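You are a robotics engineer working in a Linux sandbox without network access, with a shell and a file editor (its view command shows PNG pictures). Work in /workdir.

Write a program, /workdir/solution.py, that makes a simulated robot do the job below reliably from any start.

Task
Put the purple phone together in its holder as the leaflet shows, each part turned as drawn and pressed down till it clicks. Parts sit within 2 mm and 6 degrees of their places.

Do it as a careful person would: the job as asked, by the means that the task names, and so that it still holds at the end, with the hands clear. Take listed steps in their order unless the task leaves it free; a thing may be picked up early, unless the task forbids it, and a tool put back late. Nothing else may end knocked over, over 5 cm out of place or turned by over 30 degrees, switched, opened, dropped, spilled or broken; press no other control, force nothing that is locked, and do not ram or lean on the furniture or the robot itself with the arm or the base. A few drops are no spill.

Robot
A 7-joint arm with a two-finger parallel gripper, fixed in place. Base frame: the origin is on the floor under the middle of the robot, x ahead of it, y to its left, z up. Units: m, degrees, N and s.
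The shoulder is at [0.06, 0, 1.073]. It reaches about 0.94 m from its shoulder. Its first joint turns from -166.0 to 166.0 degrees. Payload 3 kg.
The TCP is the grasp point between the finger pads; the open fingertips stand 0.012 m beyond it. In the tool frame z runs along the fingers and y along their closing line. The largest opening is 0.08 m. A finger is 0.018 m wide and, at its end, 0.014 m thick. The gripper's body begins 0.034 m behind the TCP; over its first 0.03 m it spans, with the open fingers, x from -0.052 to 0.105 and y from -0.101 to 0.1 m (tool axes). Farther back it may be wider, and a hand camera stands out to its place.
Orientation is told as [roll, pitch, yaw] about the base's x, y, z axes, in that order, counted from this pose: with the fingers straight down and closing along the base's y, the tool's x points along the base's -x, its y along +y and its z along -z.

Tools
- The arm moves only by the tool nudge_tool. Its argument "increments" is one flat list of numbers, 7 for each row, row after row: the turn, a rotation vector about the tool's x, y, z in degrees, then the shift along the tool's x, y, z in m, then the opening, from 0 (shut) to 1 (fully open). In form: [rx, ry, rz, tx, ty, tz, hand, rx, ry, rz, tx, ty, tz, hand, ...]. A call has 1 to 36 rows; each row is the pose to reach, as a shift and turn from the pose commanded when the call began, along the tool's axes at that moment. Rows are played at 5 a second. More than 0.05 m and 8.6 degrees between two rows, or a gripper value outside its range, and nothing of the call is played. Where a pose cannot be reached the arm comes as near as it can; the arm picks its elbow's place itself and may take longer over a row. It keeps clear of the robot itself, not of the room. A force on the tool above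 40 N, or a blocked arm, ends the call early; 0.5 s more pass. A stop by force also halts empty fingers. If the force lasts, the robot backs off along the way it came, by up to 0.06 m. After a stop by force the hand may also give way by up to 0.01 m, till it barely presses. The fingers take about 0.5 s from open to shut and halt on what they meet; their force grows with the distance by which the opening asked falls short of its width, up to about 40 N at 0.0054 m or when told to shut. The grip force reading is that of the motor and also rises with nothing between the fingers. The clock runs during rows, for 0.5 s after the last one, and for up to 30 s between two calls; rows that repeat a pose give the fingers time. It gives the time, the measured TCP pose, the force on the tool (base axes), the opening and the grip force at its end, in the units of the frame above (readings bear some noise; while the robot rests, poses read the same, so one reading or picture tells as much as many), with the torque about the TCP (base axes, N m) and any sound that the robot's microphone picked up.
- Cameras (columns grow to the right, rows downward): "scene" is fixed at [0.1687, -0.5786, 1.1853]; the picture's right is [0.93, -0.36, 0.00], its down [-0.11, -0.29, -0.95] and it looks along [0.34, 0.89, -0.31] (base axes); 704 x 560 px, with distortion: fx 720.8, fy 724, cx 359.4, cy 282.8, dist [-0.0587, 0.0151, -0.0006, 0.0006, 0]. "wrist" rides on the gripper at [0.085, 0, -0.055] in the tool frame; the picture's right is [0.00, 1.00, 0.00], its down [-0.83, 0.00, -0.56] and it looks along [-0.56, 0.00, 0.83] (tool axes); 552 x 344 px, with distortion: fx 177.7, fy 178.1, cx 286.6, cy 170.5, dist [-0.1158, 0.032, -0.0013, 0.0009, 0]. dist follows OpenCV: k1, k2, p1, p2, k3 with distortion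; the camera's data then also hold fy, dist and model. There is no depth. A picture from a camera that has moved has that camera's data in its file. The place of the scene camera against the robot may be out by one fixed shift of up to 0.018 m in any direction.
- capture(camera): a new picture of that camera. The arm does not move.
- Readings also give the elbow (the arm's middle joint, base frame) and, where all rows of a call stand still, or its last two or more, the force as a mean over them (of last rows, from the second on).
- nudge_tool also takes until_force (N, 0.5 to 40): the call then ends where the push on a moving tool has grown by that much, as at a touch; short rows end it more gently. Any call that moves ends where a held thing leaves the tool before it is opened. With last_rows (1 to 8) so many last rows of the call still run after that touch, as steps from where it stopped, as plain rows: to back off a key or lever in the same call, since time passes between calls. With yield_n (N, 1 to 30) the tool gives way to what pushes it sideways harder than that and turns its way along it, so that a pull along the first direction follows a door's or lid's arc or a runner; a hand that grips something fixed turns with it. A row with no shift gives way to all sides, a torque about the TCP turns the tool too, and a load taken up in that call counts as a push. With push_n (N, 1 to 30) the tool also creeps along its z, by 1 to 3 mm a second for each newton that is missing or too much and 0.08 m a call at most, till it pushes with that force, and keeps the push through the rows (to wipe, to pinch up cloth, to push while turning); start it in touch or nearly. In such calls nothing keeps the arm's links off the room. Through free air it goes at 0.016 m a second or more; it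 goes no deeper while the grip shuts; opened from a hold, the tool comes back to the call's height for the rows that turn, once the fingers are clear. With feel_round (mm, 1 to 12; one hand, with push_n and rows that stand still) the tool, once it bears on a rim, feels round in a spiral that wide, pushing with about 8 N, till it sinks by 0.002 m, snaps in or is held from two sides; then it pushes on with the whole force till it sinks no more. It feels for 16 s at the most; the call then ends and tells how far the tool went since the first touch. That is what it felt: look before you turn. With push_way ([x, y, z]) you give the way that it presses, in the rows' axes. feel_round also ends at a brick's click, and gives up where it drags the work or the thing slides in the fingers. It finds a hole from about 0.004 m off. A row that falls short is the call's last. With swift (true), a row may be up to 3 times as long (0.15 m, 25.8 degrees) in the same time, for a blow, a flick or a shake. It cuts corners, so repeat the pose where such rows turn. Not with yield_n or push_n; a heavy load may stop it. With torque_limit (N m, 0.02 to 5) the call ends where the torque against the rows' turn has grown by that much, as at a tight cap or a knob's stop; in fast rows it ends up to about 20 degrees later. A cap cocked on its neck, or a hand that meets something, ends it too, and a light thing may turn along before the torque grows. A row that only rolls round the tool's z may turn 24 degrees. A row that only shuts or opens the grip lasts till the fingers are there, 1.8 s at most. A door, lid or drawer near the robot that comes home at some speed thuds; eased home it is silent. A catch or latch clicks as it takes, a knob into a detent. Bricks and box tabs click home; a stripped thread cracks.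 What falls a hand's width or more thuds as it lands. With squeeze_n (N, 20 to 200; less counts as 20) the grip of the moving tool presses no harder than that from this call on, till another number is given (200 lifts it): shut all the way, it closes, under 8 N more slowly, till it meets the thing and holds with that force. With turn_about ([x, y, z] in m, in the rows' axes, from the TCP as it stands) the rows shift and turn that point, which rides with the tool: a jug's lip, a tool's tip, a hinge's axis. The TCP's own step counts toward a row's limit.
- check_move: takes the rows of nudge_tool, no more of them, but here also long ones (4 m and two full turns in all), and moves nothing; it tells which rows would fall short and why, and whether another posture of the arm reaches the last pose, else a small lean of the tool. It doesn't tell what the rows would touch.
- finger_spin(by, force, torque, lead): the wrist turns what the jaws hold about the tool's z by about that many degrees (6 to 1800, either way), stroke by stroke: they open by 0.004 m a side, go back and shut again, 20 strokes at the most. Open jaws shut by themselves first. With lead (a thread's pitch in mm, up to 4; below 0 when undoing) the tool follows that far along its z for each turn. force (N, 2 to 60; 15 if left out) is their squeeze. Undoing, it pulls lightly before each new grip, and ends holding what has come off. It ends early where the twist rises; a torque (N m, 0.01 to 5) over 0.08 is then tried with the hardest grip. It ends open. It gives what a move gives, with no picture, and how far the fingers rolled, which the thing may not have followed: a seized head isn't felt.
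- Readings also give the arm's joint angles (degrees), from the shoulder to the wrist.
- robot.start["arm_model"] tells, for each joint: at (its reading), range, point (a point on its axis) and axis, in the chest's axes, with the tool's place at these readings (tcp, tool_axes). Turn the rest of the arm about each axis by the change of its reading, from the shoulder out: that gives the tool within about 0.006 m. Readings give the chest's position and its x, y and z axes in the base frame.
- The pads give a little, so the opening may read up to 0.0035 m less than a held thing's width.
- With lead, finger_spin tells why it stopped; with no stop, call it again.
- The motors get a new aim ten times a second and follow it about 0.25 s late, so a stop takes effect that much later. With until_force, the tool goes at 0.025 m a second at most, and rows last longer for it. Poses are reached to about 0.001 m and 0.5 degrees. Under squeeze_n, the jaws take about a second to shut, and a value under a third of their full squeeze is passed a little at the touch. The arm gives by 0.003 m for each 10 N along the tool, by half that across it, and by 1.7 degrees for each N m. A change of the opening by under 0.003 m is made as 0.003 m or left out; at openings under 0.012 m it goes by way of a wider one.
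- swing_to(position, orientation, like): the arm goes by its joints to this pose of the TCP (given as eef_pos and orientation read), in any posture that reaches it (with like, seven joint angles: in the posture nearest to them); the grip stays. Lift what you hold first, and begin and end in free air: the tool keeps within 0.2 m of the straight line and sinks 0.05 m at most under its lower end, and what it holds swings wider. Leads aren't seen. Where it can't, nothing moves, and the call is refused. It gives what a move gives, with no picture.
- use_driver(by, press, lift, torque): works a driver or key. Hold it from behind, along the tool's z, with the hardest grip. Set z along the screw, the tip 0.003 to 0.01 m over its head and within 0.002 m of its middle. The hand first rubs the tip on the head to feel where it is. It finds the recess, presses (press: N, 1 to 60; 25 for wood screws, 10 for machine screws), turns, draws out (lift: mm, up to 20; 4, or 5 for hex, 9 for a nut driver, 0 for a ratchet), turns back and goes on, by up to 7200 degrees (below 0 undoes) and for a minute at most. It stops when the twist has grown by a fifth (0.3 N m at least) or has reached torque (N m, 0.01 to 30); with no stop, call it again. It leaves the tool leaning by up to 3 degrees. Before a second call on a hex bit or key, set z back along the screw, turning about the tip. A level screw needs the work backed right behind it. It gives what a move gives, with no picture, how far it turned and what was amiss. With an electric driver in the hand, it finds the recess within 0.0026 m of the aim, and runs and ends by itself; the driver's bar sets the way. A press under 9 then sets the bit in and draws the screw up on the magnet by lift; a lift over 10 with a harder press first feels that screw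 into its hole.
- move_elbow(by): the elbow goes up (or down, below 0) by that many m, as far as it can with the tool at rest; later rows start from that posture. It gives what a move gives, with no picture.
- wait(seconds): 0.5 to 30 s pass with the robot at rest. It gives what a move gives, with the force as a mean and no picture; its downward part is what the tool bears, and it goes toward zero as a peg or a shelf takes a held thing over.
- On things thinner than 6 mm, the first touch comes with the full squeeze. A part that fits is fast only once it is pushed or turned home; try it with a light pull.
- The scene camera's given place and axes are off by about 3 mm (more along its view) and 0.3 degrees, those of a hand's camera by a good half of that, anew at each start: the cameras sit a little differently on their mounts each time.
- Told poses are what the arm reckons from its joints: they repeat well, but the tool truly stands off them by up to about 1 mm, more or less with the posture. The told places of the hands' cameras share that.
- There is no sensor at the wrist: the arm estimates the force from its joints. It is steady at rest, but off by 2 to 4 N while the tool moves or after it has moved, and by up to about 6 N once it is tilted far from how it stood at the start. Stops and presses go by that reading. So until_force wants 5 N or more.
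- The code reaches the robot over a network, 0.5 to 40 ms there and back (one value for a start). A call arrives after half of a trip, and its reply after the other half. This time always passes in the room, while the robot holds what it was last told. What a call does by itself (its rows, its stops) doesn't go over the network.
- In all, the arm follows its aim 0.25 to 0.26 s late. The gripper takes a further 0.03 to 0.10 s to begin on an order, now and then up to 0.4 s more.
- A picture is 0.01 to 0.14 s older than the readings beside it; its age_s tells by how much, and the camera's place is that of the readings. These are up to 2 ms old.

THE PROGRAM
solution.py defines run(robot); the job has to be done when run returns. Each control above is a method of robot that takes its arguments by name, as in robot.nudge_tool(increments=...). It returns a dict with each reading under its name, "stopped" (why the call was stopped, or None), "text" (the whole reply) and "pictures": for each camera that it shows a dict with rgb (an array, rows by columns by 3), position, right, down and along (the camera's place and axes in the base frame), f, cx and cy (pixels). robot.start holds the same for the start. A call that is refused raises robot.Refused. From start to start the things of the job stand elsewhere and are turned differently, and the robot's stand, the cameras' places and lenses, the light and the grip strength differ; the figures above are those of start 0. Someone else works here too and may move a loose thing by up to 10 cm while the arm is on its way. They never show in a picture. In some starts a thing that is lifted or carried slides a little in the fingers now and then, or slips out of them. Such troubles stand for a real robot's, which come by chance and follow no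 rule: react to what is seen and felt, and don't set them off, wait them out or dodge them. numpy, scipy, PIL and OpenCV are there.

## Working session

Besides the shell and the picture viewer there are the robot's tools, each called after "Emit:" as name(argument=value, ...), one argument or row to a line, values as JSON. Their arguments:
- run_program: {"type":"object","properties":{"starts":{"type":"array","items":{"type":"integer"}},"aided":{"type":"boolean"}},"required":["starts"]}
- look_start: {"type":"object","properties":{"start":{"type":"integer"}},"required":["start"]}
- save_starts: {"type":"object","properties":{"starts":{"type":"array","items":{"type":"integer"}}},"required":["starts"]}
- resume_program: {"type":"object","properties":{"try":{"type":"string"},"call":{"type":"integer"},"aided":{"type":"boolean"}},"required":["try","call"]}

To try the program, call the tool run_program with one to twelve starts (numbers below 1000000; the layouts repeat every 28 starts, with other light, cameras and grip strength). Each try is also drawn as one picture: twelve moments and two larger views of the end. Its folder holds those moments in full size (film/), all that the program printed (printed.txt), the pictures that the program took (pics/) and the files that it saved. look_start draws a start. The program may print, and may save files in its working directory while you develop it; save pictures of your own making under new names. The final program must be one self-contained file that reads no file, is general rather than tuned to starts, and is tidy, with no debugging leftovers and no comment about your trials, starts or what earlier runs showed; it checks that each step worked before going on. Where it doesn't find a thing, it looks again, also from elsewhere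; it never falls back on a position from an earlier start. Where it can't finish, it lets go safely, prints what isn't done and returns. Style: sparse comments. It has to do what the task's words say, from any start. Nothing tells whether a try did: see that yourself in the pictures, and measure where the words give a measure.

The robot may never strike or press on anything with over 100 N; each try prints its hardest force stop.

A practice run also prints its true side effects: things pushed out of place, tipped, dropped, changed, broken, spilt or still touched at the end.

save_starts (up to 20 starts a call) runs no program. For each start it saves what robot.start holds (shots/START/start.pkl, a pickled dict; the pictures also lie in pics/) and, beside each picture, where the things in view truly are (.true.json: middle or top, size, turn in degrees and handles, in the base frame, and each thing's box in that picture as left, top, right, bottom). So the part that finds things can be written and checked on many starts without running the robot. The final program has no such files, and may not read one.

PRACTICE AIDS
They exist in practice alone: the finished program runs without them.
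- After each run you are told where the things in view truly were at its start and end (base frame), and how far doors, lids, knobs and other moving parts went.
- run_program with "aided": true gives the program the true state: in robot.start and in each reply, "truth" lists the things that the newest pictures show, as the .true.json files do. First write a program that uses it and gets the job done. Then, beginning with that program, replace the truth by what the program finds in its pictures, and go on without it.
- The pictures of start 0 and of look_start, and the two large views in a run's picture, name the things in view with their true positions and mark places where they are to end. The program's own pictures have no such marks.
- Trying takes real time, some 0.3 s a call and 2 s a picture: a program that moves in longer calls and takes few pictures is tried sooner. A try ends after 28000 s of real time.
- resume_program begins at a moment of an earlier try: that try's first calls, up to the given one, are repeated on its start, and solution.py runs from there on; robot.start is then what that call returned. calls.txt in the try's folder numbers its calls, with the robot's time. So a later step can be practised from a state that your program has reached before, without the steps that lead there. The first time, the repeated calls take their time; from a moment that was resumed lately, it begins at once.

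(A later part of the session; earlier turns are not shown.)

```bash
cd /workdir && cat build.sh && wc -l src/*.py solution.py && cat x18.py
```

```text
#!/bin/bash
cd /workdir
if [ "$1" = final ]; then cat src/p[0-9]*.py | grep -v '#D$' | sed -E 's/, tag=("[^"]*"|part\.name \+ "[^"]*")//; s/\(self, tag=""\)/(self)/' > solution.py
else cat src/p[0-9]*.py src/dev_tail.py $2 > solution.py; fi
python3 -m py_compile solution.py
    28 src/dev_tail.py
    57 src/p1_geometry.py
    85 src/p2_shapes.py
    85 src/p3_parts.py
   217 src/p4_vision.py
   150 src/p5_arm.py
   376 src/p6_job.py
  1016 solution.py
  2014 total

_carry=Job.carry; DROPPED=set(); RNG=[]
def carry(self,*stops):
    part=self.left[0]
    if not RNG: RNG.append(np.random.default_rng(int(self.mats["small"][0,3]*1000)))
    if part.name not in DROPPED and not part.is_card:
        DROPPED.add(part.name); INJECT.update(drop=RNG[0].uniform(0,1),width=self.arm.width)
    _carry(self,*stops)
Job.carry=carry
_install=Job.install
def install(self,part):
    try: _install(self,part)
    except Trouble as e:
        log("  GIVEUP",e)
        if part.name in("chassis","logic board"): raise
Job.install=install
ATTEMPTS=4
SEARCH_GRID=[(x,y) for x in (-115,0,115,230) for y in (-35,)]
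```

```bash
cd /workdir && cat src/p1_geometry.py src/p3*.py src/p4*.py
```

```text
"""Puts the purple phone together in its holder. Lengths are in mm, angles in degrees, poses are 4x4 matrices."""
from dataclasses import dataclass, replace

import cv2
import numpy as np
from scipy.spatial.transform import Rotation


# ---------------------------------------------------------------- geometry

def twist(values):
    pose = np.eye(4)
    pose[:3, :3] = Rotation.from_rotvec(values[3:6], degrees=True).as_matrix()
    pose[:3, 3] = values[:3]
    return pose


def untwist(pose):
    return np.r_[pose[:3, 3], Rotation.from_matrix(pose[:3, :3]).as_rotvec(degrees=True)]


def frame(x=0.0, y=0.0, z=0.0, yaw=0.0):
    return twist([x, y, z, 0, 0, yaw])


def at_height(pose, z):
    return frame(z=z - pose[2, 3]) @ pose


def inv(pose):
    return np.linalg.inv(pose)


def apply(pose, points):
    return np.asarray(points, float) @ pose[:3, :3].T + pose[:3, 3]


def yaw_of(pose):
    return np.degrees(np.arctan2(-pose[0, 1], pose[1, 1]))


def tilt_of(pose):
    return np.degrees(np.arccos(min(pose[2, 2], 1.0)))


def levelled(pose):
    return frame(*pose[:3, 3], yaw_of(pose))


def wrap(angle, period=360.0):
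    return (angle + period / 2) % period - period / 2


def apart(a, b):
    return np.hypot(*(a[:2, 3] - b[:2, 3]))


PALETTE = dict(
    silver=(94, 93, 84), yellow=(153, 121, 19), black=(28, 28, 27), pink=(122, 81, 63), grey=(46, 47, 41),
    green=(21, 65, 38), gold=(120, 95, 40), steel=(81, 82, 79), teal=(16, 46, 54), chip=(30, 31, 30),
    tin=(63, 71, 70), white=(149, 148, 140), orange=(143, 81, 21), blue=(40, 64, 92), lens=(29, 30, 29),
    glass=(36, 37, 38), red=(127, 39, 35), copper=(89, 60, 37), brass=(105, 84, 51), navy=(37, 37, 44),
    purple=(52, 34, 68), lilac=(82, 68, 92), slate=(33, 37, 41), mat=(1, 85, 120), table=(105, 121, 105))


@dataclass(frozen=True)
class Part:
    """The phone's frame has its origin on the holder's pad and the holder's arrow at -x; a part's lies on its foot."""

    name: str
    mat: str
    rest: tuple     # x, y and turn of its labelled post on the mat
    seat: tuple     # x, y and z in the phone, once it is home
    grip: tuple     # x, y and z of the fingertips in the part's frame, and the hand's heading
    width: float    # between the fingers
    floor: float    # z in the phone above which the fingertips clear its neighbours
    press: tuple    # x, y and z in the phone of the spot to press, once it is home

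    @property
    def shape(self):
        return SHAPES[self.name]

    @property
    def body(self):
        return max(self.shape, key=lambda layer: layer[2] * layer[3])

    @property
    def size(self):
        return radius_of(self.shape)

    @property
    def is_card(self):
        return self.body[6] < 0.8


STEPS = [
    Part("chassis", "large", (0, -94, 0), (0, 0, 0), (0, 0, -3, 180), 66, -5, (9, 8.85, 2.4)),
    Part("port board", "small", (-81, 46, 0), (57.5, -14.8, 2.3), (2.5, 0, -2.3, 180), 25.5, 4.6, (60, -14.7, 6.6)),
    Part("logic board", "large", (0, 0, 0), (-4, 0, 2.4), (2, -21, -2.3, 180), 16, 4.6, (-8, -21, 5.3)),
    Part("headphone module", "small", (81, 46, 0), (-61.5, 15.75, 2.4), (0, 0, -1.5, 90), 10, 5.9, (-61.5, 17, 6.5)),
    Part("ear speaker", "small", (27, 46, 0), (-61.5, 0, 2.4), (0, 0, -1.5, 90), 8, 5.9, (-61.5, 0, 6.5)),
    Part("selfie camera", "small", (-27, 46, 0), (-61.5, -16, 2.4), (0, 0, -2, 90), 9, 5.9, (-61.5, -18, 6.7)),
    Part("coin motor", "small", (-27, -4, 0), (57.5, 23.6, 2.3), (2.5, 0, -1.5, 180), 9, 5.3, (60, 24, 6.3)),
    Part("speaker block", "small", (-81, -4, 0), (57.9, 8.3, 2.4), (2, 0, -0.5, 180), 16, 7.2, (60, 8.3, 7.6)),
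    Part("square shield", "small", (-81, -56, 0), (-43, 17, 4.5), (0, 0, -2, 180), 19, 5.9, (-43, 18, 6.6)),
    Part("zoom camera", "small", (81, -4, 0), (-43, -3, 4.5), (0, 0, -2, 180), 10, 7.2, (-43, -3, 8.6)),
    Part("wide camera", "small", (27, -4, 0), (-43, -19, 4.5), (0, -3, -2, 90), 12, 7.2, (-43, -21, 8.4)),
    Part("memory card", "small", (81, -56, 0), (30, -21, 5.3), (-3.5, 0, -2.4, 180), 11, 6.9, (30, -27, 6.4)),
    Part("micro sim", "small", (27, -56, 0), (11.5, -21, 5.3), (0, 0, -2.4, 180), 12, 6.9, (11.5, -21, 6.4)),
    Part("long shield", "small", (-27, -56, 0), (-15, -21, 4), (6, 0, -2, 180), 12, 5.9, (-15, -27, 6.5)),
    Part("link board", "small", (-81, -108, 0), (48.5, -21, 3.9), (0, -3, -1.8, 90), 15, 7, (52, -24, 6.2)),
    Part("pouch battery", "small", (-54, 108, 0), (9, 8.85, 2.5), (0, 0, -1.5, 180), 38, 7.1, (9, 8.85, 6.8)),
    Part("antenna cover", "small", (-27, -108, -90), (-61.5, 0, 2.4), (0, 0, 1, 180), 50, 4.6, (-61.5, 0, 8)),
    Part("charging coil", "small", (54, 108, 0), (9, 8.85, 7), (0, 0, -2.8, 180), 38, 7.4, (9, 8.85, 7.9)),
    Part("back shell", "large", (0, 96, 0), (0, 0, 4.3), (0, 0, -1, 180), 66, -5, (0, 0, 9.5)),
    Part("camera bezel", "small", (27, -108, 90), (-43, -11, 9.5), (0, 0, -2, 90), 17, 10.5, (-43, -11, 11.6)),
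]
MATS = {"small": slab(222, 288, 7, -8, "mat", foot=-11), "large": slab(178, 288, 7, -8, "mat", foot=-11)}
BAY_GUIDES = [slab(9, 9, 0, 7.7, "silver", 9 + 35 * i, 8.85 + 16 * j) for i, j in CORNERS]
POST_TOP, TABLE = -2.8, -13.8
GROUNDS = {"mat": -8.0, "table": TABLE, "slate": -5.0, "silver": 3.0}  # colour: its height in the phone's frame
BENCH_GUESS = 754.0


def shifted(shape, x, y, turn=0, z=0):
    """A shape moved by x, y, z after a turn by a multiple of 90 degrees."""
    pose, across = frame(x, y, 0, turn), round(turn / 90) % 2
    return [(*apply(pose, [cx, cy, 0])[:2], *((b, a) if across else (a, b)), radius, foot + z, top + z, colour)
            for cx, cy, a, b, radius, foot, top, colour in shape]


def laid_mat(name, parts):
    return [MATS[name]] + [layer for part in parts if part.mat == name for layer in shifted(part.shape, *part.rest)]


def posts(name):
    return [layer for part in STEPS if part.mat == name for layer in shifted(
        [slab(0.7 * length, 0.7 * width, 0, 0, "mat", x, y, -8) for x, y, length, width, _, foot, *_ in part.shape
         if foot == 0], *part.rest)]


KIT = [*shifted([MATS["small"]], 235, -35), *shifted([MATS["large"]], -228, -35), *HOLDER]


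# ---------------------------------------------------------------- seeing

FINGER = [(12, 9, 15), (-8, 10, 20), (-20, 11, 31), (-34, 11, 33)]  # z, half width, thickness


class View:
    """One picture with its lens and its camera's pose; `clear` is 0 where the hand hides the room."""

    known_rays = {}

    def __init__(self, picture, mount=np.eye(4)):
        self.rgb = picture["rgb"].astype(np.float32)
        self.size = np.array(self.rgb.shape[1::-1])
        u, _, vt = np.linalg.svd(np.array([picture[k] for k in ("right", "down", "along")], float).T)
        self.pose = frame(*np.array(picture["position"]) * 1000)
        self.pose[:3, :3] = u @ vt
        self.pose = self.pose @ mount
        self.focal = np.array([picture["f"], picture.get("fy", picture["f"])], float)
        self.centre = np.array([picture["cx"], picture["cy"]], float)
        self.dist = np.array(picture.get("dist", np.zeros(5)), float)
        self.clear = np.ones(self.rgb.shape[:2], np.float32)

    def hide_hand(self, tool, opening):
        seen = inv(self.pose) @ tool
        for side in (-1, 1):
            corners = [(i * half, side * (opening / 2 + j * thickness), z)
                       for z, half, thickness in FINGER for i in (-1, 1) for j in (0, 1)]
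            cv2.fillConvexPoly(self.clear, cv2.convexHull(np.int32(np.round(self.pixels(apply(seen, corners))))), 0)
        self.clear[int(self.pixels(apply(seen, [0, 0, -27]))[1]):] = 0

    @property
    def rays(self):
        key = (*self.focal, *self.centre, *self.dist)
        if key not in self.known_rays:
            grid = np.stack(np.meshgrid(*map(np.arange, self.size)), -1).astype(float)
            lens = np.array([[self.focal[0], 0, self.centre[0]], [0, self.focal[1], self.centre[1]], [0, 0, 1]])
            flat = cv2.undistortPointsIter(grid.reshape(-1, 1, 2), lens, self.dist, None, None, (3, 60, 1e-7))
            self.known_rays[key] = np.float32(np.dstack([flat.reshape(grid.shape), np.ones(grid.shape[:2])]))
        return self.known_rays[key]

    def pixels(self, points):
        """Pixels of points given in the camera's frame."""
        depth = np.maximum(points[..., 2], 1.0)
        x, y = (np.clip(points[..., i] / depth, -3, 3) for i in (0, 1))
        k1, k2, p1, p2, k3 = self.dist
        r2 = x * x + y * y
        gain = 1 + r2 * (k1 + r2 * (k2 + r2 * k3))
        bent = [x * gain + 2 * p1 * x * y + p2 * (r2 + 2 * x * x), y * gain + p1 * (r2 + 2 * y * y) + 2 * p2 * x * y]
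        return np.stack(bent, -1) * self.focal + self.centre

    def boxes(self, seen, shape, margin):
        """Pixel bounds of each layer of a shape whose pose in the camera's frame is `seen`."""
        corners = [[(x + i * a / 2, y + j * b / 2, z) for i in (-1, 0, 1) for j in (-1, 0, 1) for z in (foot, top)]
                   for x, y, a, b, _, foot, top, _ in shape]
        uv = self.pixels(apply(seen, corners))
        return np.clip(np.c_[uv.min(1) - margin, uv.max(1) + margin + 1], 0, np.tile(self.size, 2)).astype(int)

    def from_above(self, plane, ticks):
        """The picture laid out on a grid in the plane z = 0 of a pose, and where the camera sees that plane."""
        uv = np.float32(self.pixels(apply(inv(self.pose) @ plane, flat_grid(ticks))))
        return cv2.remap(self.rgb, uv, None, cv2.INTER_LINEAR), cv2.remap(self.clear, uv, None, cv2.INTER_LINEAR) > 0.99


def flat_grid(ticks):
    return np.dstack([*np.meshgrid(ticks, ticks), np.zeros((len(ticks), len(ticks)))])


def blur(image, sigma):
    return cv2.GaussianBlur(image, (0, 0), sigma).reshape(image.shape)


def outline_distance(px, py, layer):
    x, y, length, width, radius = map(float, layer[:5])
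    qx, qy = np.abs(px - x) - (length / 2 - radius), np.abs(py - y) - (width / 2 - radius)
    return np.hypot(np.maximum(qx, 0), np.maximum(qy, 0)) + np.minimum(np.maximum(qx, qy), 0) - radius


def radius_of(shape):
    return max(np.hypot(abs(x) + length / 2, abs(y) + width / 2) for x, y, length, width, *_ in shape)


def likeness(photo, seen, plan, counts):
    """Correlation of the plan with the photo at each shift, over the pixels that are seen and that count."""
    def sums(image, kernel):
        return cv2.matchTemplate(image, kernel, cv2.TM_CCORR)

    photo, plan = (photo - 70) * seen[..., None], (plan - 70) * counts[..., None]
    area = np.maximum(sums(seen, counts), 1)
    photo_sum = np.dstack([sums(channel, counts) for channel in cv2.split(photo)])
    plan_sum = np.dstack([sums(seen, channel) for channel in cv2.split(plan)])
    shared = sums(photo, plan) - (photo_sum * plan_sum).sum(2) / area
    photo_spread = sums((photo ** 2).sum(2), counts) - (photo_sum ** 2).sum(2) / area
    plan_spread = sums(seen, (plan ** 2).sum(2)) - (plan_sum ** 2).sum(2) / area
    scores = shared / np.sqrt((np.abs(photo_spread) + 20 * area) * (np.abs(plan_spread) + 20 * area))
    return scores * np.minimum(area / (0.7 * counts.sum()), 1)


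def search(view, shape, around, within, turns, ground, step, avoid=()):
    """The level pose within `within` of `around` at which the shape's plan best fits the view, and its score."""
    margin = 3 * step + 1
    half = int((radius_of(shape) + margin) / step) + 1
    span = int(within / step) + 1
    grid = flat_grid(np.arange(-half, half + 1) * step)
    plan, nearest = np.float32(grid * 0 + PALETTE[ground]), np.inf
    for layer in shape:
        distance = outline_distance(grid[..., 0], grid[..., 1], layer)
        plan += np.float32(np.clip(0.5 - distance / step, 0, 1))[..., None] * (np.float32(PALETTE[layer[7]]) - plan)
        nearest = np.minimum(nearest, distance)
    plan, counts = blur(plan, 1.0), np.float32(nearest < margin)
    photo, seen = view.from_above(around @ frame(z=shape[0][6]), np.arange(-half - span, half + span + 1) * step)
    places = apply(around, flat_grid(np.arange(-span, span + 1) * step))
    allowed = np.linalg.norm(places - around[:3, 3], axis=2) <= within
    for other in avoid:
        allowed &= np.linalg.norm(places[..., :2] - other[:2, 3], axis=2) > 8
    best = around, 0.0
    for turn in turns:
        spin = cv2.getRotationMatrix2D((half, half), -float(turn), 1)
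        turned, mask = (cv2.warpAffine(image, spin, counts.shape) for image in (plan, counts))
        scores = likeness(photo, np.float32(seen), turned, np.float32(mask > 0.99)) * allowed - 0.0002 * abs(turn)
        row, column = np.unravel_index(scores.argmax(), scores.shape)
        if scores[row, column] > best[1]:
            best = around @ frame((column - span) * step, (row - span) * step, 0, turn), float(scores[row, column])
    return best


def coverage(distance):
    return np.clip(0.5 - distance / (np.hypot(*np.gradient(distance)) + 1e-6), 0, 1)


class Match:
    """Compares a shape with one view by their edges; the colours of its faces are taken from the view."""

    def __init__(self, view, shape, seen, scale):
        self.view, self.shape, self.scale = view, shape, scale
        boxes = view.boxes(seen, shape, 8 + 3 * scale)
        self.low, self.high = boxes[:, :2].min(0), boxes[:, 2:].max(0)
        self.area = np.s_[self.low[1]:self.high[1], self.low[0]:self.high[0]]
        self.clear = view.clear[self.area][..., None]
        self.usable = (self.high - self.low).min() > 8 and self.clear.sum() > 50
        if self.usable:
            self.weights = [np.maximum(blur(self.clear, sigma), 1e-3) for sigma in (scale, 2.5 + scale)]
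            self.data = self.edges(view.rgb[self.area])
            self.names = sorted({layer[7] for layer in shape} | {layer[7] + " side" for layer in shape
                                                                 if layer[6] > layer[5]})

    def edges(self, image):
        image = image * self.clear
        return (blur(image, self.scale) / self.weights[0] - blur(image, 2.5 + self.scale) / self.weights[1]) * self.clear

    def draw(self, seen, colours):
        back = np.float32(inv(seen))
        eye, rays = back[:3, 3], self.view.rays[self.area] @ back[:3, :3].T
        slant = rays[..., :2] / np.maximum(-rays[..., 2:], 0.02)
        image = np.zeros((*rays.shape[:2], colours.shape[1]), np.float32)
        boxes = np.clip(self.view.boxes(seen, self.shape, 2), np.tile(self.low, 2), np.tile(self.high, 2))
        for layer, (u0, v0, u1, v1) in zip(self.shape, boxes - np.tile(self.low, 2)):
            if u1 - u0 < 2 or v1 - v0 < 2:
                continue
            at, (foot, top, name) = np.s_[v0:v1, u0:u1], layer[5:]
            cuts = [outline_distance(*(eye[i] + slant[at][..., i] * (eye[2] - z) for i in (0, 1)), layer)
                    for z in np.linspace(top, foot, 1 + min(int(np.ceil(top - foot)), 5), dtype=np.float32)]
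            for face, distance in [(name + " side", np.min(cuts, 0))] * (top > foot) + [(name, cuts[0])]:
                image[at] += coverage(distance)[..., None] * (colours[self.names.index(face)] - image[at])
        return self.edges(blur(image, 0.9))

    def explain(self, values):
        """Face colours that come nearest to the given weighted pixel values."""
        basis = self.basis * self.trust
        return np.linalg.solve(basis.T @ basis + 0.02 * np.eye(len(self.names)), basis.T @ values)

    def compare(self, seen):
        basis = self.draw(seen, np.eye(len(self.names), dtype=np.float32))
        self.band = np.abs(basis).max(2) > 0.01
        self.basis, data = basis[self.band], self.data[self.band]
        self.trust = np.ones((len(data), 1), np.float32)
        for _ in range(2):
            self.colours = np.float32(self.explain(data * self.trust))
            self.drawn = self.basis @ self.colours
            miss = np.linalg.norm(data - self.drawn, axis=1, keepdims=True)
            self.noise = max(np.median(miss), 1.0) if len(miss) else 1.0
            self.trust = (1 + (miss / (2.5 * self.noise)) ** 2) ** -0.5
        self.score = float(((data ** 2).sum() - (miss ** 2).sum()) / ((data ** 2).sum() + 1e-6))
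        return ((data - self.drawn) * self.trust / self.noise).ravel()

    def change(self, seen):
        """How the drawing differs at a nearby pose, less what other colours would explain."""
        step = (self.draw(seen, self.colours)[self.band] - self.drawn) * self.trust
        return ((step - (self.basis * self.trust) @ self.explain(step)) / self.noise).ravel()


def fit(views, shape, seen_by, spread, scales=(2.0, 0.7)):
    """The parameters for which seen_by(view, parameters) lays the shape onto each view, and the worst view's score.

    `spread` tells how far each parameter is expected to lie from zero.
    """
    spread = np.asarray(spread, float)
    free, values, matches = np.flatnonzero(spread), np.zeros(len(spread)), []
    for scale in scales:
        matches = [match for view in views if (match := Match(view, shape, seen_by(view, values), scale)).usable]
        for _ in range(8 if matches else 0):
            residual = np.concatenate([match.compare(seen_by(match.view, values)) for match in matches])
            slopes = np.array([np.concatenate([match.change(seen_by(match.view, values + nudge)) for match in matches])
                               for nudge in 0.05 * np.eye(len(values))[free]]) / 0.05
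            prior = ((3 + 3 * scale) / spread[free]) ** 2
            step = np.linalg.solve(slopes @ slopes.T + np.diag(prior), slopes @ residual - prior * values[free])
            largest = np.abs(step).max()
            values[free] += step * (0.5 + scale) / max(largest, 0.5 + scale)
            if largest < 0.05 * scale:
                break
    return values, min((match.score for match in matches), default=0.0)


def refine(views, shape, pose, spread, scales=(2.0, 0.7)):
    values, score = fit(views, shape, lambda view, p: inv(view.pose) @ pose @ twist(p), spread, scales)
    return pose @ twist(values), score
```

```bash
cd /workdir && cat src/p5_arm.py src/p6_job.py
```

```text
# ---------------------------------------------------------------- the arm

SHOULDER = np.array([60.0, 0.0, 1073.0])
REACH = 695.0
TIP = frame(z=12)
CAMERA_OFFSET = 85.0


class Trouble(Exception):
    """A step did not work."""


def hand_at(x, y, z, heading, pitch=0.0):
    """The tool's pose with the fingertips at x, y, z; the camera trails the heading."""
    return frame(x, y, z, heading) @ twist([0, 0, 0, 0, 180 + pitch, 0]) @ inv(TIP)


def camera_over(x, y, z, heading):
    return frame(x, y, z, heading) @ hand_at(CAMERA_OFFSET, 0, 0, 0)


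def lowest_tip(tool):
    return apply(tool @ TIP, [(-9, 0, 0), (9, 0, 0)])[:, 2].min()


def stretch(tool):
    """How far the arm's wrist is from its shoulder."""
    out = apply(tool, [0, 0, -207]) - SHOULDER
    across = out - (out @ tool[:3, 2]) * tool[:3, 2]
    return np.linalg.norm(out - 88 * across / np.linalg.norm(across))


def outward(tool):
    direction = tool[:2, 3] - SHOULDER[:2]
    return direction / np.linalg.norm(direction)


def azimuth(tool):
    return np.degrees(np.arctan2(*outward(tool)[::-1]))


def within_reach(tool):
    while stretch(tool) > REACH:
        tool = frame(*-5 * outward(tool)) @ tool
    return tool


def winding(tool):
    """How far the arm's last joint is from the middle of its range."""
    return wrap(azimuth(tool) - yaw_of(tool) + 45)


def path(start, end, pace):
    turn = azimuth(end) - azimuth(start) - winding(end) + winding(start)
    lean = untwist(frame(yaw=-turn) @ end @ inv(start))[3:]
    shift = end[:3, 3] - start[:3, 3]
    count = int(max(np.linalg.norm(shift) / pace, (abs(turn) + np.linalg.norm(lean)) / 8)) + 1
    poses = []
    for share in np.arange(1, count + 1) / count:
        pose = frame(yaw=turn * share) @ twist([0, 0, 0, *lean * share]) @ start
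        pose[:3, 3] = start[:3, 3] + shift * share
        poses.append(pose)
    return poses


class Arm:
    """Moves to absolute poses by keeping track of the pose last commanded."""

    def __init__(self, robot):
        self.robot, self.dice, self.clicks = robot, np.random.default_rng(0), 0
        self.read(robot.start)
        self.aim, self.gap = self.pose, min(self.width, 80.0)

    def read(self, reply):
        self.pose = frame(*np.array(reply["eef_pos"]) * 1000)
        self.pose[:3, :3] = Rotation.from_euler("xyz", reply["orientation"], degrees=True).as_matrix() * [-1, 1, -1]
        self.width = reply["gripper_width"] * 1000
        self.push = reply.get("mean force", reply["force"])[2]
        self.clicks += any(sound in str(reply.get("heard")) for sound in ("snap", "click"))
        self.stopped = reply.get("stopped")
        self.reply = reply  #D
        if self.stopped or reply.get("heard") or "reach" in reply["text"]: log("   >>", self.stopped and self.stopped[:60], reply.get("heard"), [l[-60:] for l in reply["text"].split("\n") if "reach" in l], reply["force"], reply["joint angles"])  #D

    def play(self, poses, touching=False, **options):
        """Plays one row for each pose; a stop is a trouble unless a touch is expected."""
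        rows = [untwist(inv(self.aim) @ pose) for pose in poses]
        increments = [float(value) for row in rows for value in (*row[3:], *row[:3] / 1000, self.gap / 80)]
        self.read(self.robot.nudge_tool(increments=increments, **options))
        lag = untwist(inv(poses[-1]) @ self.pose)
        if self.stopped:
            self.aim = self.pose
        else:
            self.aim = poses[-1] @ twist(lag * (0 if touching else 0.3 if np.abs(lag).max() < 1.5 else 1))
        if self.stopped and not touching:
            raise Trouble(self.stopped)

    def move(self, *stops, pace=35.0, rest=1, **options):
        poses = [pose for start, end in zip((self.aim, *stops), stops) for pose in path(start, end, pace)]
        if len(poses) + rest > 36:
            self.play(poses[:30], **options)
            poses = path(self.aim, stops[-1], pace)[:36 - rest]
        self.play(poses + poses[-1:] * rest, **options)

    def settle(self, target, tolerance, radius=0.0):
        """The joints come to rest in coarse steps, so the aim is varied a little till the fingertips land well."""
        aim = target
        for attempt in range(12):
            self.move(aim, pace=10, rest=2)
            error = (self.pose @ TIP - target @ TIP)[:3, 3] * [1, 1, 0.5]
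            miss = np.linalg.norm([*error, 0.6 * radius * np.radians(wrap(yaw_of(self.pose) - yaw_of(target)))])
            if miss < tolerance * (1 + 0.08 * attempt) or error[2] > 0.6:
                break
            aim = target @ TIP @ twist(self.dice.normal(0, [0.05, 0.05, 0.15, 0.12, 0.12, 0.06])) @ inv(TIP)
        log("   settle", attempt + 1, untwist(inv(target) @ self.pose), self.push)  #D
        if apart(self.pose, target) > 3:
            raise Trouble("the hand did not reach its place")

    def feel_down(self, lowest, step=0.7):
        """Lowers the fingertips till they bear lightly on something or are at the height `lowest`."""
        self.play([self.aim] * 2)
        slack = self.push
        while self.push - slack < 2.5 and not self.stopped:
            if lowest_tip(self.aim) < lowest:
                return False
            self.play([frame(z=-step) @ self.aim] * 3, touching=True)
        return True

    def set_fingers(self, gap, squeeze=20):
        self.gap = float(np.clip(gap, 0, 80))
        self.play([self.aim], touching=True, squeeze_n=squeeze)

    def stroke(self, *gaps):
        increments = [float(value) for gap in gaps for value in (0, 0, 0, 0, 0, 0, gap / 80)]
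        self.read(self.robot.nudge_tool(increments=increments, squeeze_n=200))
        self.gap = gaps[-1]
        return self.width - self.gap

    def trim_fingers(self, gap):
        """The jaws move in whole millimetres from where they stand; long quick strokes give them a new fraction."""
        for attempt, strokes in enumerate([[]] + [[80], [30, 5], [80, 80]] * 12):
            first = wrap(self.stroke(*strokes, gap + 3), 1)
            if abs(first) < 0.3:
                second = self.stroke(gap)
                if abs(second) < 0.45 and abs(first + second) / 2 < 0.08 + 0.003 * attempt:
                    break
        else:
            self.stroke(gap)
        self.gap = self.width


# ---------------------------------------------------------------- the job

CRUISE, CARRY = 20.0, 14.0  # heights of the fingertips in the phone's frame
CALIBRATION_VIEWS = [(-60, -25, 45), (-40, -32, 90), (40, -32, 90), (60, -25, 135), (85, 0, 180), (-10, 0, 180),
                     (60, 30, 225)]
PHONE_VIEWS = [(75, 0, 180), (0, 0, 180), (0, -40, 90)]
SEARCH_GRID = [(x, y) for x in range(-330, 400, 115) for y in (-150, -35, 80)]
FIRMEST_PRESS = 31.0
ATTEMPTS = 8


@dataclass
class Grip:
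    tool: np.ndarray
    width: float
    grounded: bool  # the fingertips have to feel for the ground beside the part
    usual: bool     # the part can go into the phone in this grip


class Job:
    def __init__(self, robot):
        self.robot, self.arm = robot, Arm(robot)
        self.mount = np.eye(4)
        self.phone = frame(450, 200, BENCH_GUESS)
        self.mats = {}
        self.levels = {name: [] for name in MATS}
        self.left = list(STEPS)

    # ---- getting about

    def raised(self, tool, height=CRUISE):
        return frame(z=max(0.0, self.phone[2, 3] + height - lowest_tip(tool))) @ tool

    def rise(self, height=CRUISE):
        above = self.raised(self.arm.aim, height)
        if above[2, 3] > self.arm.aim[2, 3] + 2:
            self.arm.move(above, pace=10, rest=0)

    def travel(self, tool, gap):
        """Takes the empty hand to a pose, or to above it if it lies below the cruising height."""
        self.rise()
        self.arm.gap = min(gap, 80)
        self.arm.move(self.raised(tool))

    def look_from(self, tool, gap=80):
        self.travel(within_reach(self.raised(tool)), gap)
        reply = self.robot.capture(camera="wrist")
        keep(self, reply["pictures"]["wrist"])  #D
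        view = View(reply["pictures"]["wrist"], self.mount)
        view.hide_hand(self.arm.pose, self.arm.width)
        return view

    def overhead(self, spot, size):
        """A pose from which the camera looks down on all that lies within `size` of a spot."""
        tool = self.raised(spot @ camera_over(-15 - 0.4 * size, 0, 0.6 * size, 0))
        if stretch(tool) > REACH or abs(winding(tool)) > 130:
            pitch = 20 if stretch(tool) > REACH - 60 else 0
            tool = frame(*spot[:3, 3], azimuth(spot) + 160) @ hand_at(57, 0, 0.7 * size, 0, pitch)
        return tool

    # ---- the work place

    def survey(self):
        return self.look_from(self.phone @ camera_over(0, -170, 260, 90))

    def holder_guesses(self):
        scene = View(self.robot.start["pictures"]["scene"])
        yield search(scene, KIT, self.phone, 600, np.arange(-135, 45, 7.5), "table", 8)[0]
        for bearing in (30, 65, -5, 100, -40):
            spot = frame(yaw=bearing) @ frame(650, 0, BENCH_GUESS, -90)
            view = self.look_from(spot @ camera_over(0, -200, 280, 90))
            yield search(view, HOLDER, spot, 280, np.arange(-90, 91, 6), "table", 4)[0]

    def find_holder(self):
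        for self.phone in self.holder_guesses():
            view = self.survey()
            pose, score = search(view, HOLDER, self.phone, 100, np.arange(-21, 22, 3), "table", 2.5)
            log("survey", xyz(pose), score)  #D
            if score > 0.6:
                self.phone = refine([view], HOLDER, pose, [5, 5, 0, 0, 0, 3])[0]
                return
        raise Trouble("the holder was not found")

    def touch_pad(self):
        spot = self.phone @ hand_at(0, 0, 0, 90)
        self.travel(spot, 0)
        self.arm.move(self.raised(spot, 6), pace=5)
        if not self.arm.feel_down(self.phone[2, 3] - 15, step=1.5):
            raise Trouble("the holder's pad was not felt")
        self.phone = at_height(self.phone, lowest_tip(self.arm.pose))

    def calibrate(self):
        """Finds the holder and the camera's true place on the hand from views all round the holder."""
        for height in (38, 50):
            views = [self.look_from(self.phone @ camera_over(x, y, height, heading))
                     for x, y, heading in CALIBRATION_VIEWS]
            values, score = fit(views, HOLDER, lambda view, p: inv(view.pose @ twist(p[6:])) @ self.phone @ twist(p[:6]),
                                [5, 5, 0, 0, 0, 2, 3, 3, 3, 0.3, 0.3, 0.3], scales=(5.0, 2.5, 0.7))
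            self.phone, self.mount = self.phone @ twist(values[:6]), self.mount @ twist(values[6:])
            log("calibrated", xyz(self.phone), values, score)  #D
            if score > 0.3:
                return
        raise Trouble("the holder could not be measured")

    def find_mat(self, name):
        shape = laid_mat(name, self.left)
        around = self.mats.get(name, self.phone @ frame(240 if name == "small" else -230, -30, POST_TOP))
        for view_pose in (self.phone @ camera_over(0, -170, 260, 90), around @ camera_over(0, -170, 260, 90)):
            view = self.look_from(view_pose)
            pose, score = search(view, shape, around, 160, np.arange(-44, 45, 2), "table", 3)
            log(name, xyz(inv(self.phone) @ pose), score)  #D
            if score > 0.6:
                self.mats[name] = refine([view], [MATS[name]], pose, [5, 5, 0, 0, 0, 3])[0]
                return
        raise Trouble(f"the mat with the {name} parts was not found")

    def post(self, part):
        x, y, turn = part.rest
        return self.mats[part.mat] @ frame(x, y, 0, turn)

    def seat(self, part):
        return self.phone @ frame(*part.seat)

    def relief(self, points, part):
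        """The height of whatever lies under each point, other than the part itself."""
        others = [other for other in self.left if other.name != part.name]
        built = [layer for done in STEPS if done not in self.left
                 for layer in shifted(done.shape, *done.seat[:2], z=done.seat[2])]
        things = [(pose, laid_mat(name, others) + posts(name)) for name, pose in self.mats.items()]
        heights = np.full(len(points), self.phone[2, 3] + TABLE)
        for pose, shape in things + [(self.phone, HOLDER + built + BAY_GUIDES * bool(built))]:
            x, y, _ = apply(inv(pose), points).T
            for layer in shape:
                heights = np.where(outline_distance(x, y, layer) < 0, np.maximum(heights, pose[2, 3] + layer[6]), heights)
        return heights

    # ---- finding a part

    def find_on_post(self, part):
        post, gap = self.post(part), round(part.width) + 5
        view = self.look_from(self.overhead(post @ frame(yaw=part.grip[3]), part.size), gap)
        pose, score = search(view, part.shape, post, 12, np.arange(-9, 10, 3), "mat", max(0.5, part.size / 60))
        log("  search", xyz(inv(post) @ pose), score)  #D
        if score < 0.38 or apart(pose, post) > 7:
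            return None
        views = [view, self.look_from(self.usual_grip(part, pose), gap)]
        pose, score = refine(views, part.shape, pose, [2, 2, 1, 0, 0, 4])
        log("  refine", xyz(inv(post) @ pose), score, truth(self, part, pose))  #D
        if score < 0.13 or apart(pose, post) > 7 or abs(pose[2, 3] - post[2, 3]) > 2.5:
            return None
        self.levels[part.mat].append(pose[2, 3])
        return at_height(pose, np.median(self.levels[part.mat] + [post[2, 3]] * 2))

    def sightings(self, part, view, around, within, step):
        """The best place for the part on each kind of ground, best first; its look-alikes are left out."""
        alike = [self.post(other) if other in self.left else self.seat(other) for other in STEPS
                 if other.name != part.name and max(other.size, part.size) < 20]
        turns = np.arange(-180, 180, np.clip(120 * step / part.size, 4, 15))
        found = [(*search(view, part.shape, at_height(around, self.phone[2, 3] + height), within, turns, ground, step,
                          alike), ground) for ground, height in GROUNDS.items()]
        return sorted(found, key=lambda sighting: -sighting[1])

    def inspect(self, part, guess):
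        """A close look from three sides at what may be the part; gives its pose and how sure that is."""
        spot = frame(*guess[:3, 3], yaw_of(self.phone))
        views = [self.look_from(self.overhead(spot @ frame(yaw=180), part.size + 8))]
        pose, likely, ground = self.sightings(part, views[0], guess, 14, max(0.5, part.size / 50))[0]
        log("  close", xyz(inv(self.phone) @ pose), likely, ground)  #D
        if likely < 0.35:
            return pose, 0.0
        spot = frame(*pose[:3, 3], yaw_of(self.phone))
        views += [self.look_from(spot @ hand_at(-10, 0, 0, heading)) for heading in (180, 90)]
        pose, score = refine(views, part.shape, pose, [5, 5, 6, 8, 8, 5], scales=(5.0, 2.5, 0.7))
        log("  fitted", xyz(inv(self.phone) @ pose), tilt_of(pose), score, truth(self, part, pose))  #D
        return pose, likely * (score > 0.12)

    def hunt(self, part, last):
        """Looks for a part that is not on its post, first round the place where it was last."""
        for name in MATS:
            self.find_mat(name)
        grid = sorted((self.phone @ frame(x, y) for x, y in SEARCH_GRID), key=lambda spot: apart(spot, last))
        best, best_score, tried = None, 0.45, []
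        for spot in [last, self.post(part)] + grid:
            spot = frame(*spot[:2, 3], self.phone[2, 3] + POST_TOP, yaw_of(self.phone))
            view = self.look_from(self.overhead(spot @ frame(yaw=180), 100))
            around = frame(*spot[:3, 3], yaw_of(last))
            for guess, likely, ground in self.sightings(part, view, around, 90, max(0.9, part.size / 30))[:2]:
                log("  sighted", xyz(inv(self.phone) @ guess), likely, ground, truth(self, part, guess))  #D
                if likely < 0.4 or any(apart(guess, other) < 10 for other in tried):
                    continue
                tried.append(guess)
                pose, score = self.inspect(part, guess)
                if score > 0.65:
                    return pose
                if score > best_score:
                    best, best_score = pose, score
            if best is not None and len(tried) > 3:
                break
        if best is None:
            raise Trouble(f"the {part.name} was not found")
        return best

    # ---- handling a part

    def usual_grip(self, part, pose):
        """The hand upright if the arm reaches that far, else leaning as little as will do."""
        x, y, z, heading = part.grip
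        leeway = 33 if part.width > 60 else 0
        tools = [pose @ hand_at(x - leeway * pitch / 24, y, z, heading, pitch)
                 for pitch in sorted(range(-24, 25, 3), key=abs)]
        return min(tools, key=lambda tool: max(stretch(tool), REACH))

    def free_grip(self, part, pose):
        """The grip on a stray part in which the fingers reach furthest down its sides."""
        x, y, *sides, _, _, top, _ = part.body
        options = [(self.usual_grip(part, levelled(pose)), part.width, 0.0)]
        for heading in (0, 90, 180, 270):
            length, width = sides[::-1] if heading % 180 else sides
            for shift in np.arange(-int(length / 6 + 1), int(length / 6 + 1) + 1) * 3.0 if width < 70 else ():
                spot = levelled(pose @ frame(x, y, 0, heading) @ frame(shift))
                options.append((spot @ hand_at(0, 0, part.grip[2], 0), width, 0.6 + 0.04 * abs(shift)))
        best, best_score = None, -np.inf
        for tool, width, cost in options:
            if abs(winding(tool)) > 135 or stretch(tool) > REACH + 5:
                continue
            soles = [(i, side * (width / 2 + j), 12) for i in range(-10, 11, 2) for j in np.arange(0.5, 19, 2)
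                     for side in (-1, 1)]
            sink = part.width / 2 * abs((inv(tool) @ pose)[1, 2])
            wanted, ground = lowest_tip(tool) - sink, self.relief(apply(tool, soles), part).max()
            bite = top - part.grip[2] - max(ground - wanted, 0)
            if min(bite, 3) - cost > best_score and bite > (1.5 if part.is_card else 0.5):
                best_score = min(bite, 3) - cost
                best = Grip(frame(z=max(wanted, ground) - lowest_tip(tool)) @ tool, width, ground > wanted - 1,
                            cost == 0 and tilt_of(pose) < 6)
        if best is None:
            raise Trouble(f"there is no room for the fingers beside the {part.name}")
        log("  free grip", xyz(inv(pose) @ best.tool @ TIP), best.width, best.grounded, best.usual, best_score)  #D
        return best

    def pick(self, part, pose, grip):
        """Grips the part and lifts it; returns its pose in the tool's frame."""
        arm = self.arm
        self.travel(grip.tool, round(grip.width) + 5)
        gently = 11 <= grip.width < 30 and not grip.grounded
        if gently:
            arm.trim_fingers(grip.width + 5.27)
        if grip.grounded:
            arm.settle(frame(z=3) @ grip.tool, 0.4)
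            arm.feel_down(lowest_tip(grip.tool) - 2.5)
        else:
            arm.settle(grip.tool, 0.4)
        # A thin part is easily kicked over, so the jaws first stop just short of it.
        if gently:
            arm.stroke(arm.width - 5)
        w1 = arm.width  #D
        arm.set_fingers(0)
        log("  gripped", grip.width, arm.width, w1, truth(self, part, pose))  #D
        if not -2.6 - 0.004 * tilt_of(pose) * grip.width < arm.width - grip.width < 1.5:
            raise Trouble(f"the {part.name} is not held by its sides")
        held = inv(arm.pose) @ levelled(pose)
        held[1, 3] = (inv(grip.tool) @ pose)[1, 3]
        self.rise(CARRY)
        return held

    def lane(self, part, held):
        """Stops on the way off the mat that keep a small part from passing over the others."""
        x, y, turn = part.rest
        if part.size > 30 or apart(self.arm.aim @ held, self.post(part)) > 10 or x < -60:
            return []
        y += 26 if y < 40 else -25
        return [self.mats[part.mat] @ frame(along, y, 0, turn) @ inv(held) for along in (x - 15, -100)]

    def carry(self, *stops):
        self.arm.move(*[self.raised(stop, CARRY) for stop in stops], pace=24)

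    def place(self, part, held):
        tool = self.raised(self.seat(part) @ frame(z=1.4) @ inv(held), part.floor)
        self.carry(*self.lane(part, held), tool)
        log("  held", self.arm.width, truth(self, part, self.arm.pose @ held))  #D
        self.arm.settle(tool, 0.22, part.size)
        log("  release", self.arm.width, xyz(inv(self.seat(part)) @ self.arm.pose @ held))  #D
        self.let_go()
        log("  placed", truth(self, part, self.seat(part)))  #D

    def put_back(self, part, held):
        tools = [self.post(part) @ frame(z=0.5, yaw=turn) @ inv(held) for turn in sorted(range(-90, 91, 10), key=abs)]
        tool = within_reach(min(tools, key=lambda tool: max(abs(winding(tool)), 135)))
        self.carry(tool)
        self.arm.move(tool, pace=4, touching=True, until_force=10)
        self.let_go()
        log("  put back", truth(self, part, self.post(part)))  #D

    def let_go(self):
        self.arm.set_fingers(max(12.5, self.arm.width + 5))
        self.rise()

    def press(self, part):
        """Presses with the shut fingers, in steps that grow with the force, till the part clicks."""
        arm, clicks = self.arm, self.arm.clicks
        spot = self.phone @ hand_at(*part.press, part.grip[3])
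        self.travel(spot, 0)
        arm.set_fingers(0)
        arm.move(frame(z=3.5) @ spot, pace=10, rest=3)
        slack, force, depth = arm.push, 0.0, -1.8
        trace = []  #D
        while arm.clicks == clicks and not arm.stopped and depth < 20:
            depth += 0.8 + 0.1 * max(force, 0)
            arm.play([frame(*-0.2 * max(depth, 0) * outward(spot), -depth) @ spot] * 3, touching=True)
            force, proud = arm.push - slack, lowest_tip(arm.pose) - lowest_tip(spot)
            trace.append("%.1f/%.0f" % (proud, force))  #D
            if force > (FIRMEST_PRESS if proud < 2.4 and part is not STEPS[0] else 10):
                break
        log("  press", arm.clicks > clicks, " ".join(trace))  #D
        self.rise()
        return proud

    def check_chassis(self, proud):
        """The chassis has no catch: it is home when it lies flat on the pad, and then it tells the phone's place."""
        views = [self.look_from(self.phone @ camera_over(x, y, CRUISE, heading)) for x, y, heading in PHONE_VIEWS]
        pose, score = refine(views, CHASSIS_MARKS, self.phone, [2, 2, 1, 0, 0, 1])
        offset = untwist(inv(self.phone) @ pose)
        log("phone", offset, score, proud)  #D
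        if score < 0.3 or proud > 1 or np.abs(offset).max() > 1.8:
            return False
        self.phone = at_height(pose, self.phone[2, 3])
        return True

    def install(self, part):
        log(part.name)  #D
        clicks, last, problem = self.arm.clicks, None, "it would not go home"
        for _ in range(ATTEMPTS):
            try:
                pose = self.find_on_post(part) if last is None or apart(last, self.post(part)) < 25 else None
                if pose is not None:
                    grip = Grip(self.usual_grip(part, pose), part.width, False, True)
                else:
                    pose = self.hunt(part, self.post(part) if last is None else last)
                    grip = self.free_grip(part, pose)
                last = pose
                held = self.pick(part, pose, grip)
                try:
                    (self.place if grip.usual else self.put_back)(part, held)
                finally:
                    last = self.arm.pose @ held
                if grip.usual and self.arm.clicks == clicks:
                    proud = self.press(part)
                    if part is STEPS[0] and self.check_chassis(proud):
                        return
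            except Trouble as trouble:
                log("  TROUBLE", trouble, truth(self, part, self.phone))  #D
                problem = trouble
                self.let_go()
            if self.arm.clicks > clicks:
                return
        raise Trouble(problem)

    def run(self):
        try:
            self.find_holder()
            self.touch_pad()
            self.calibrate()
            for name in MATS:
                self.find_mat(name)
            for part in STEPS:
                self.install(part)
                self.left.remove(part)
        except (Trouble, self.robot.Refused) as trouble:
            print(f"Stopped: {trouble}. Not fitted: {', '.join(part.name for part in self.left)}.")
            self.let_go()
        self.travel(frame(z=150) @ self.raised(self.arm.aim), 80)


def run(robot):
    Job(robot).run()
```

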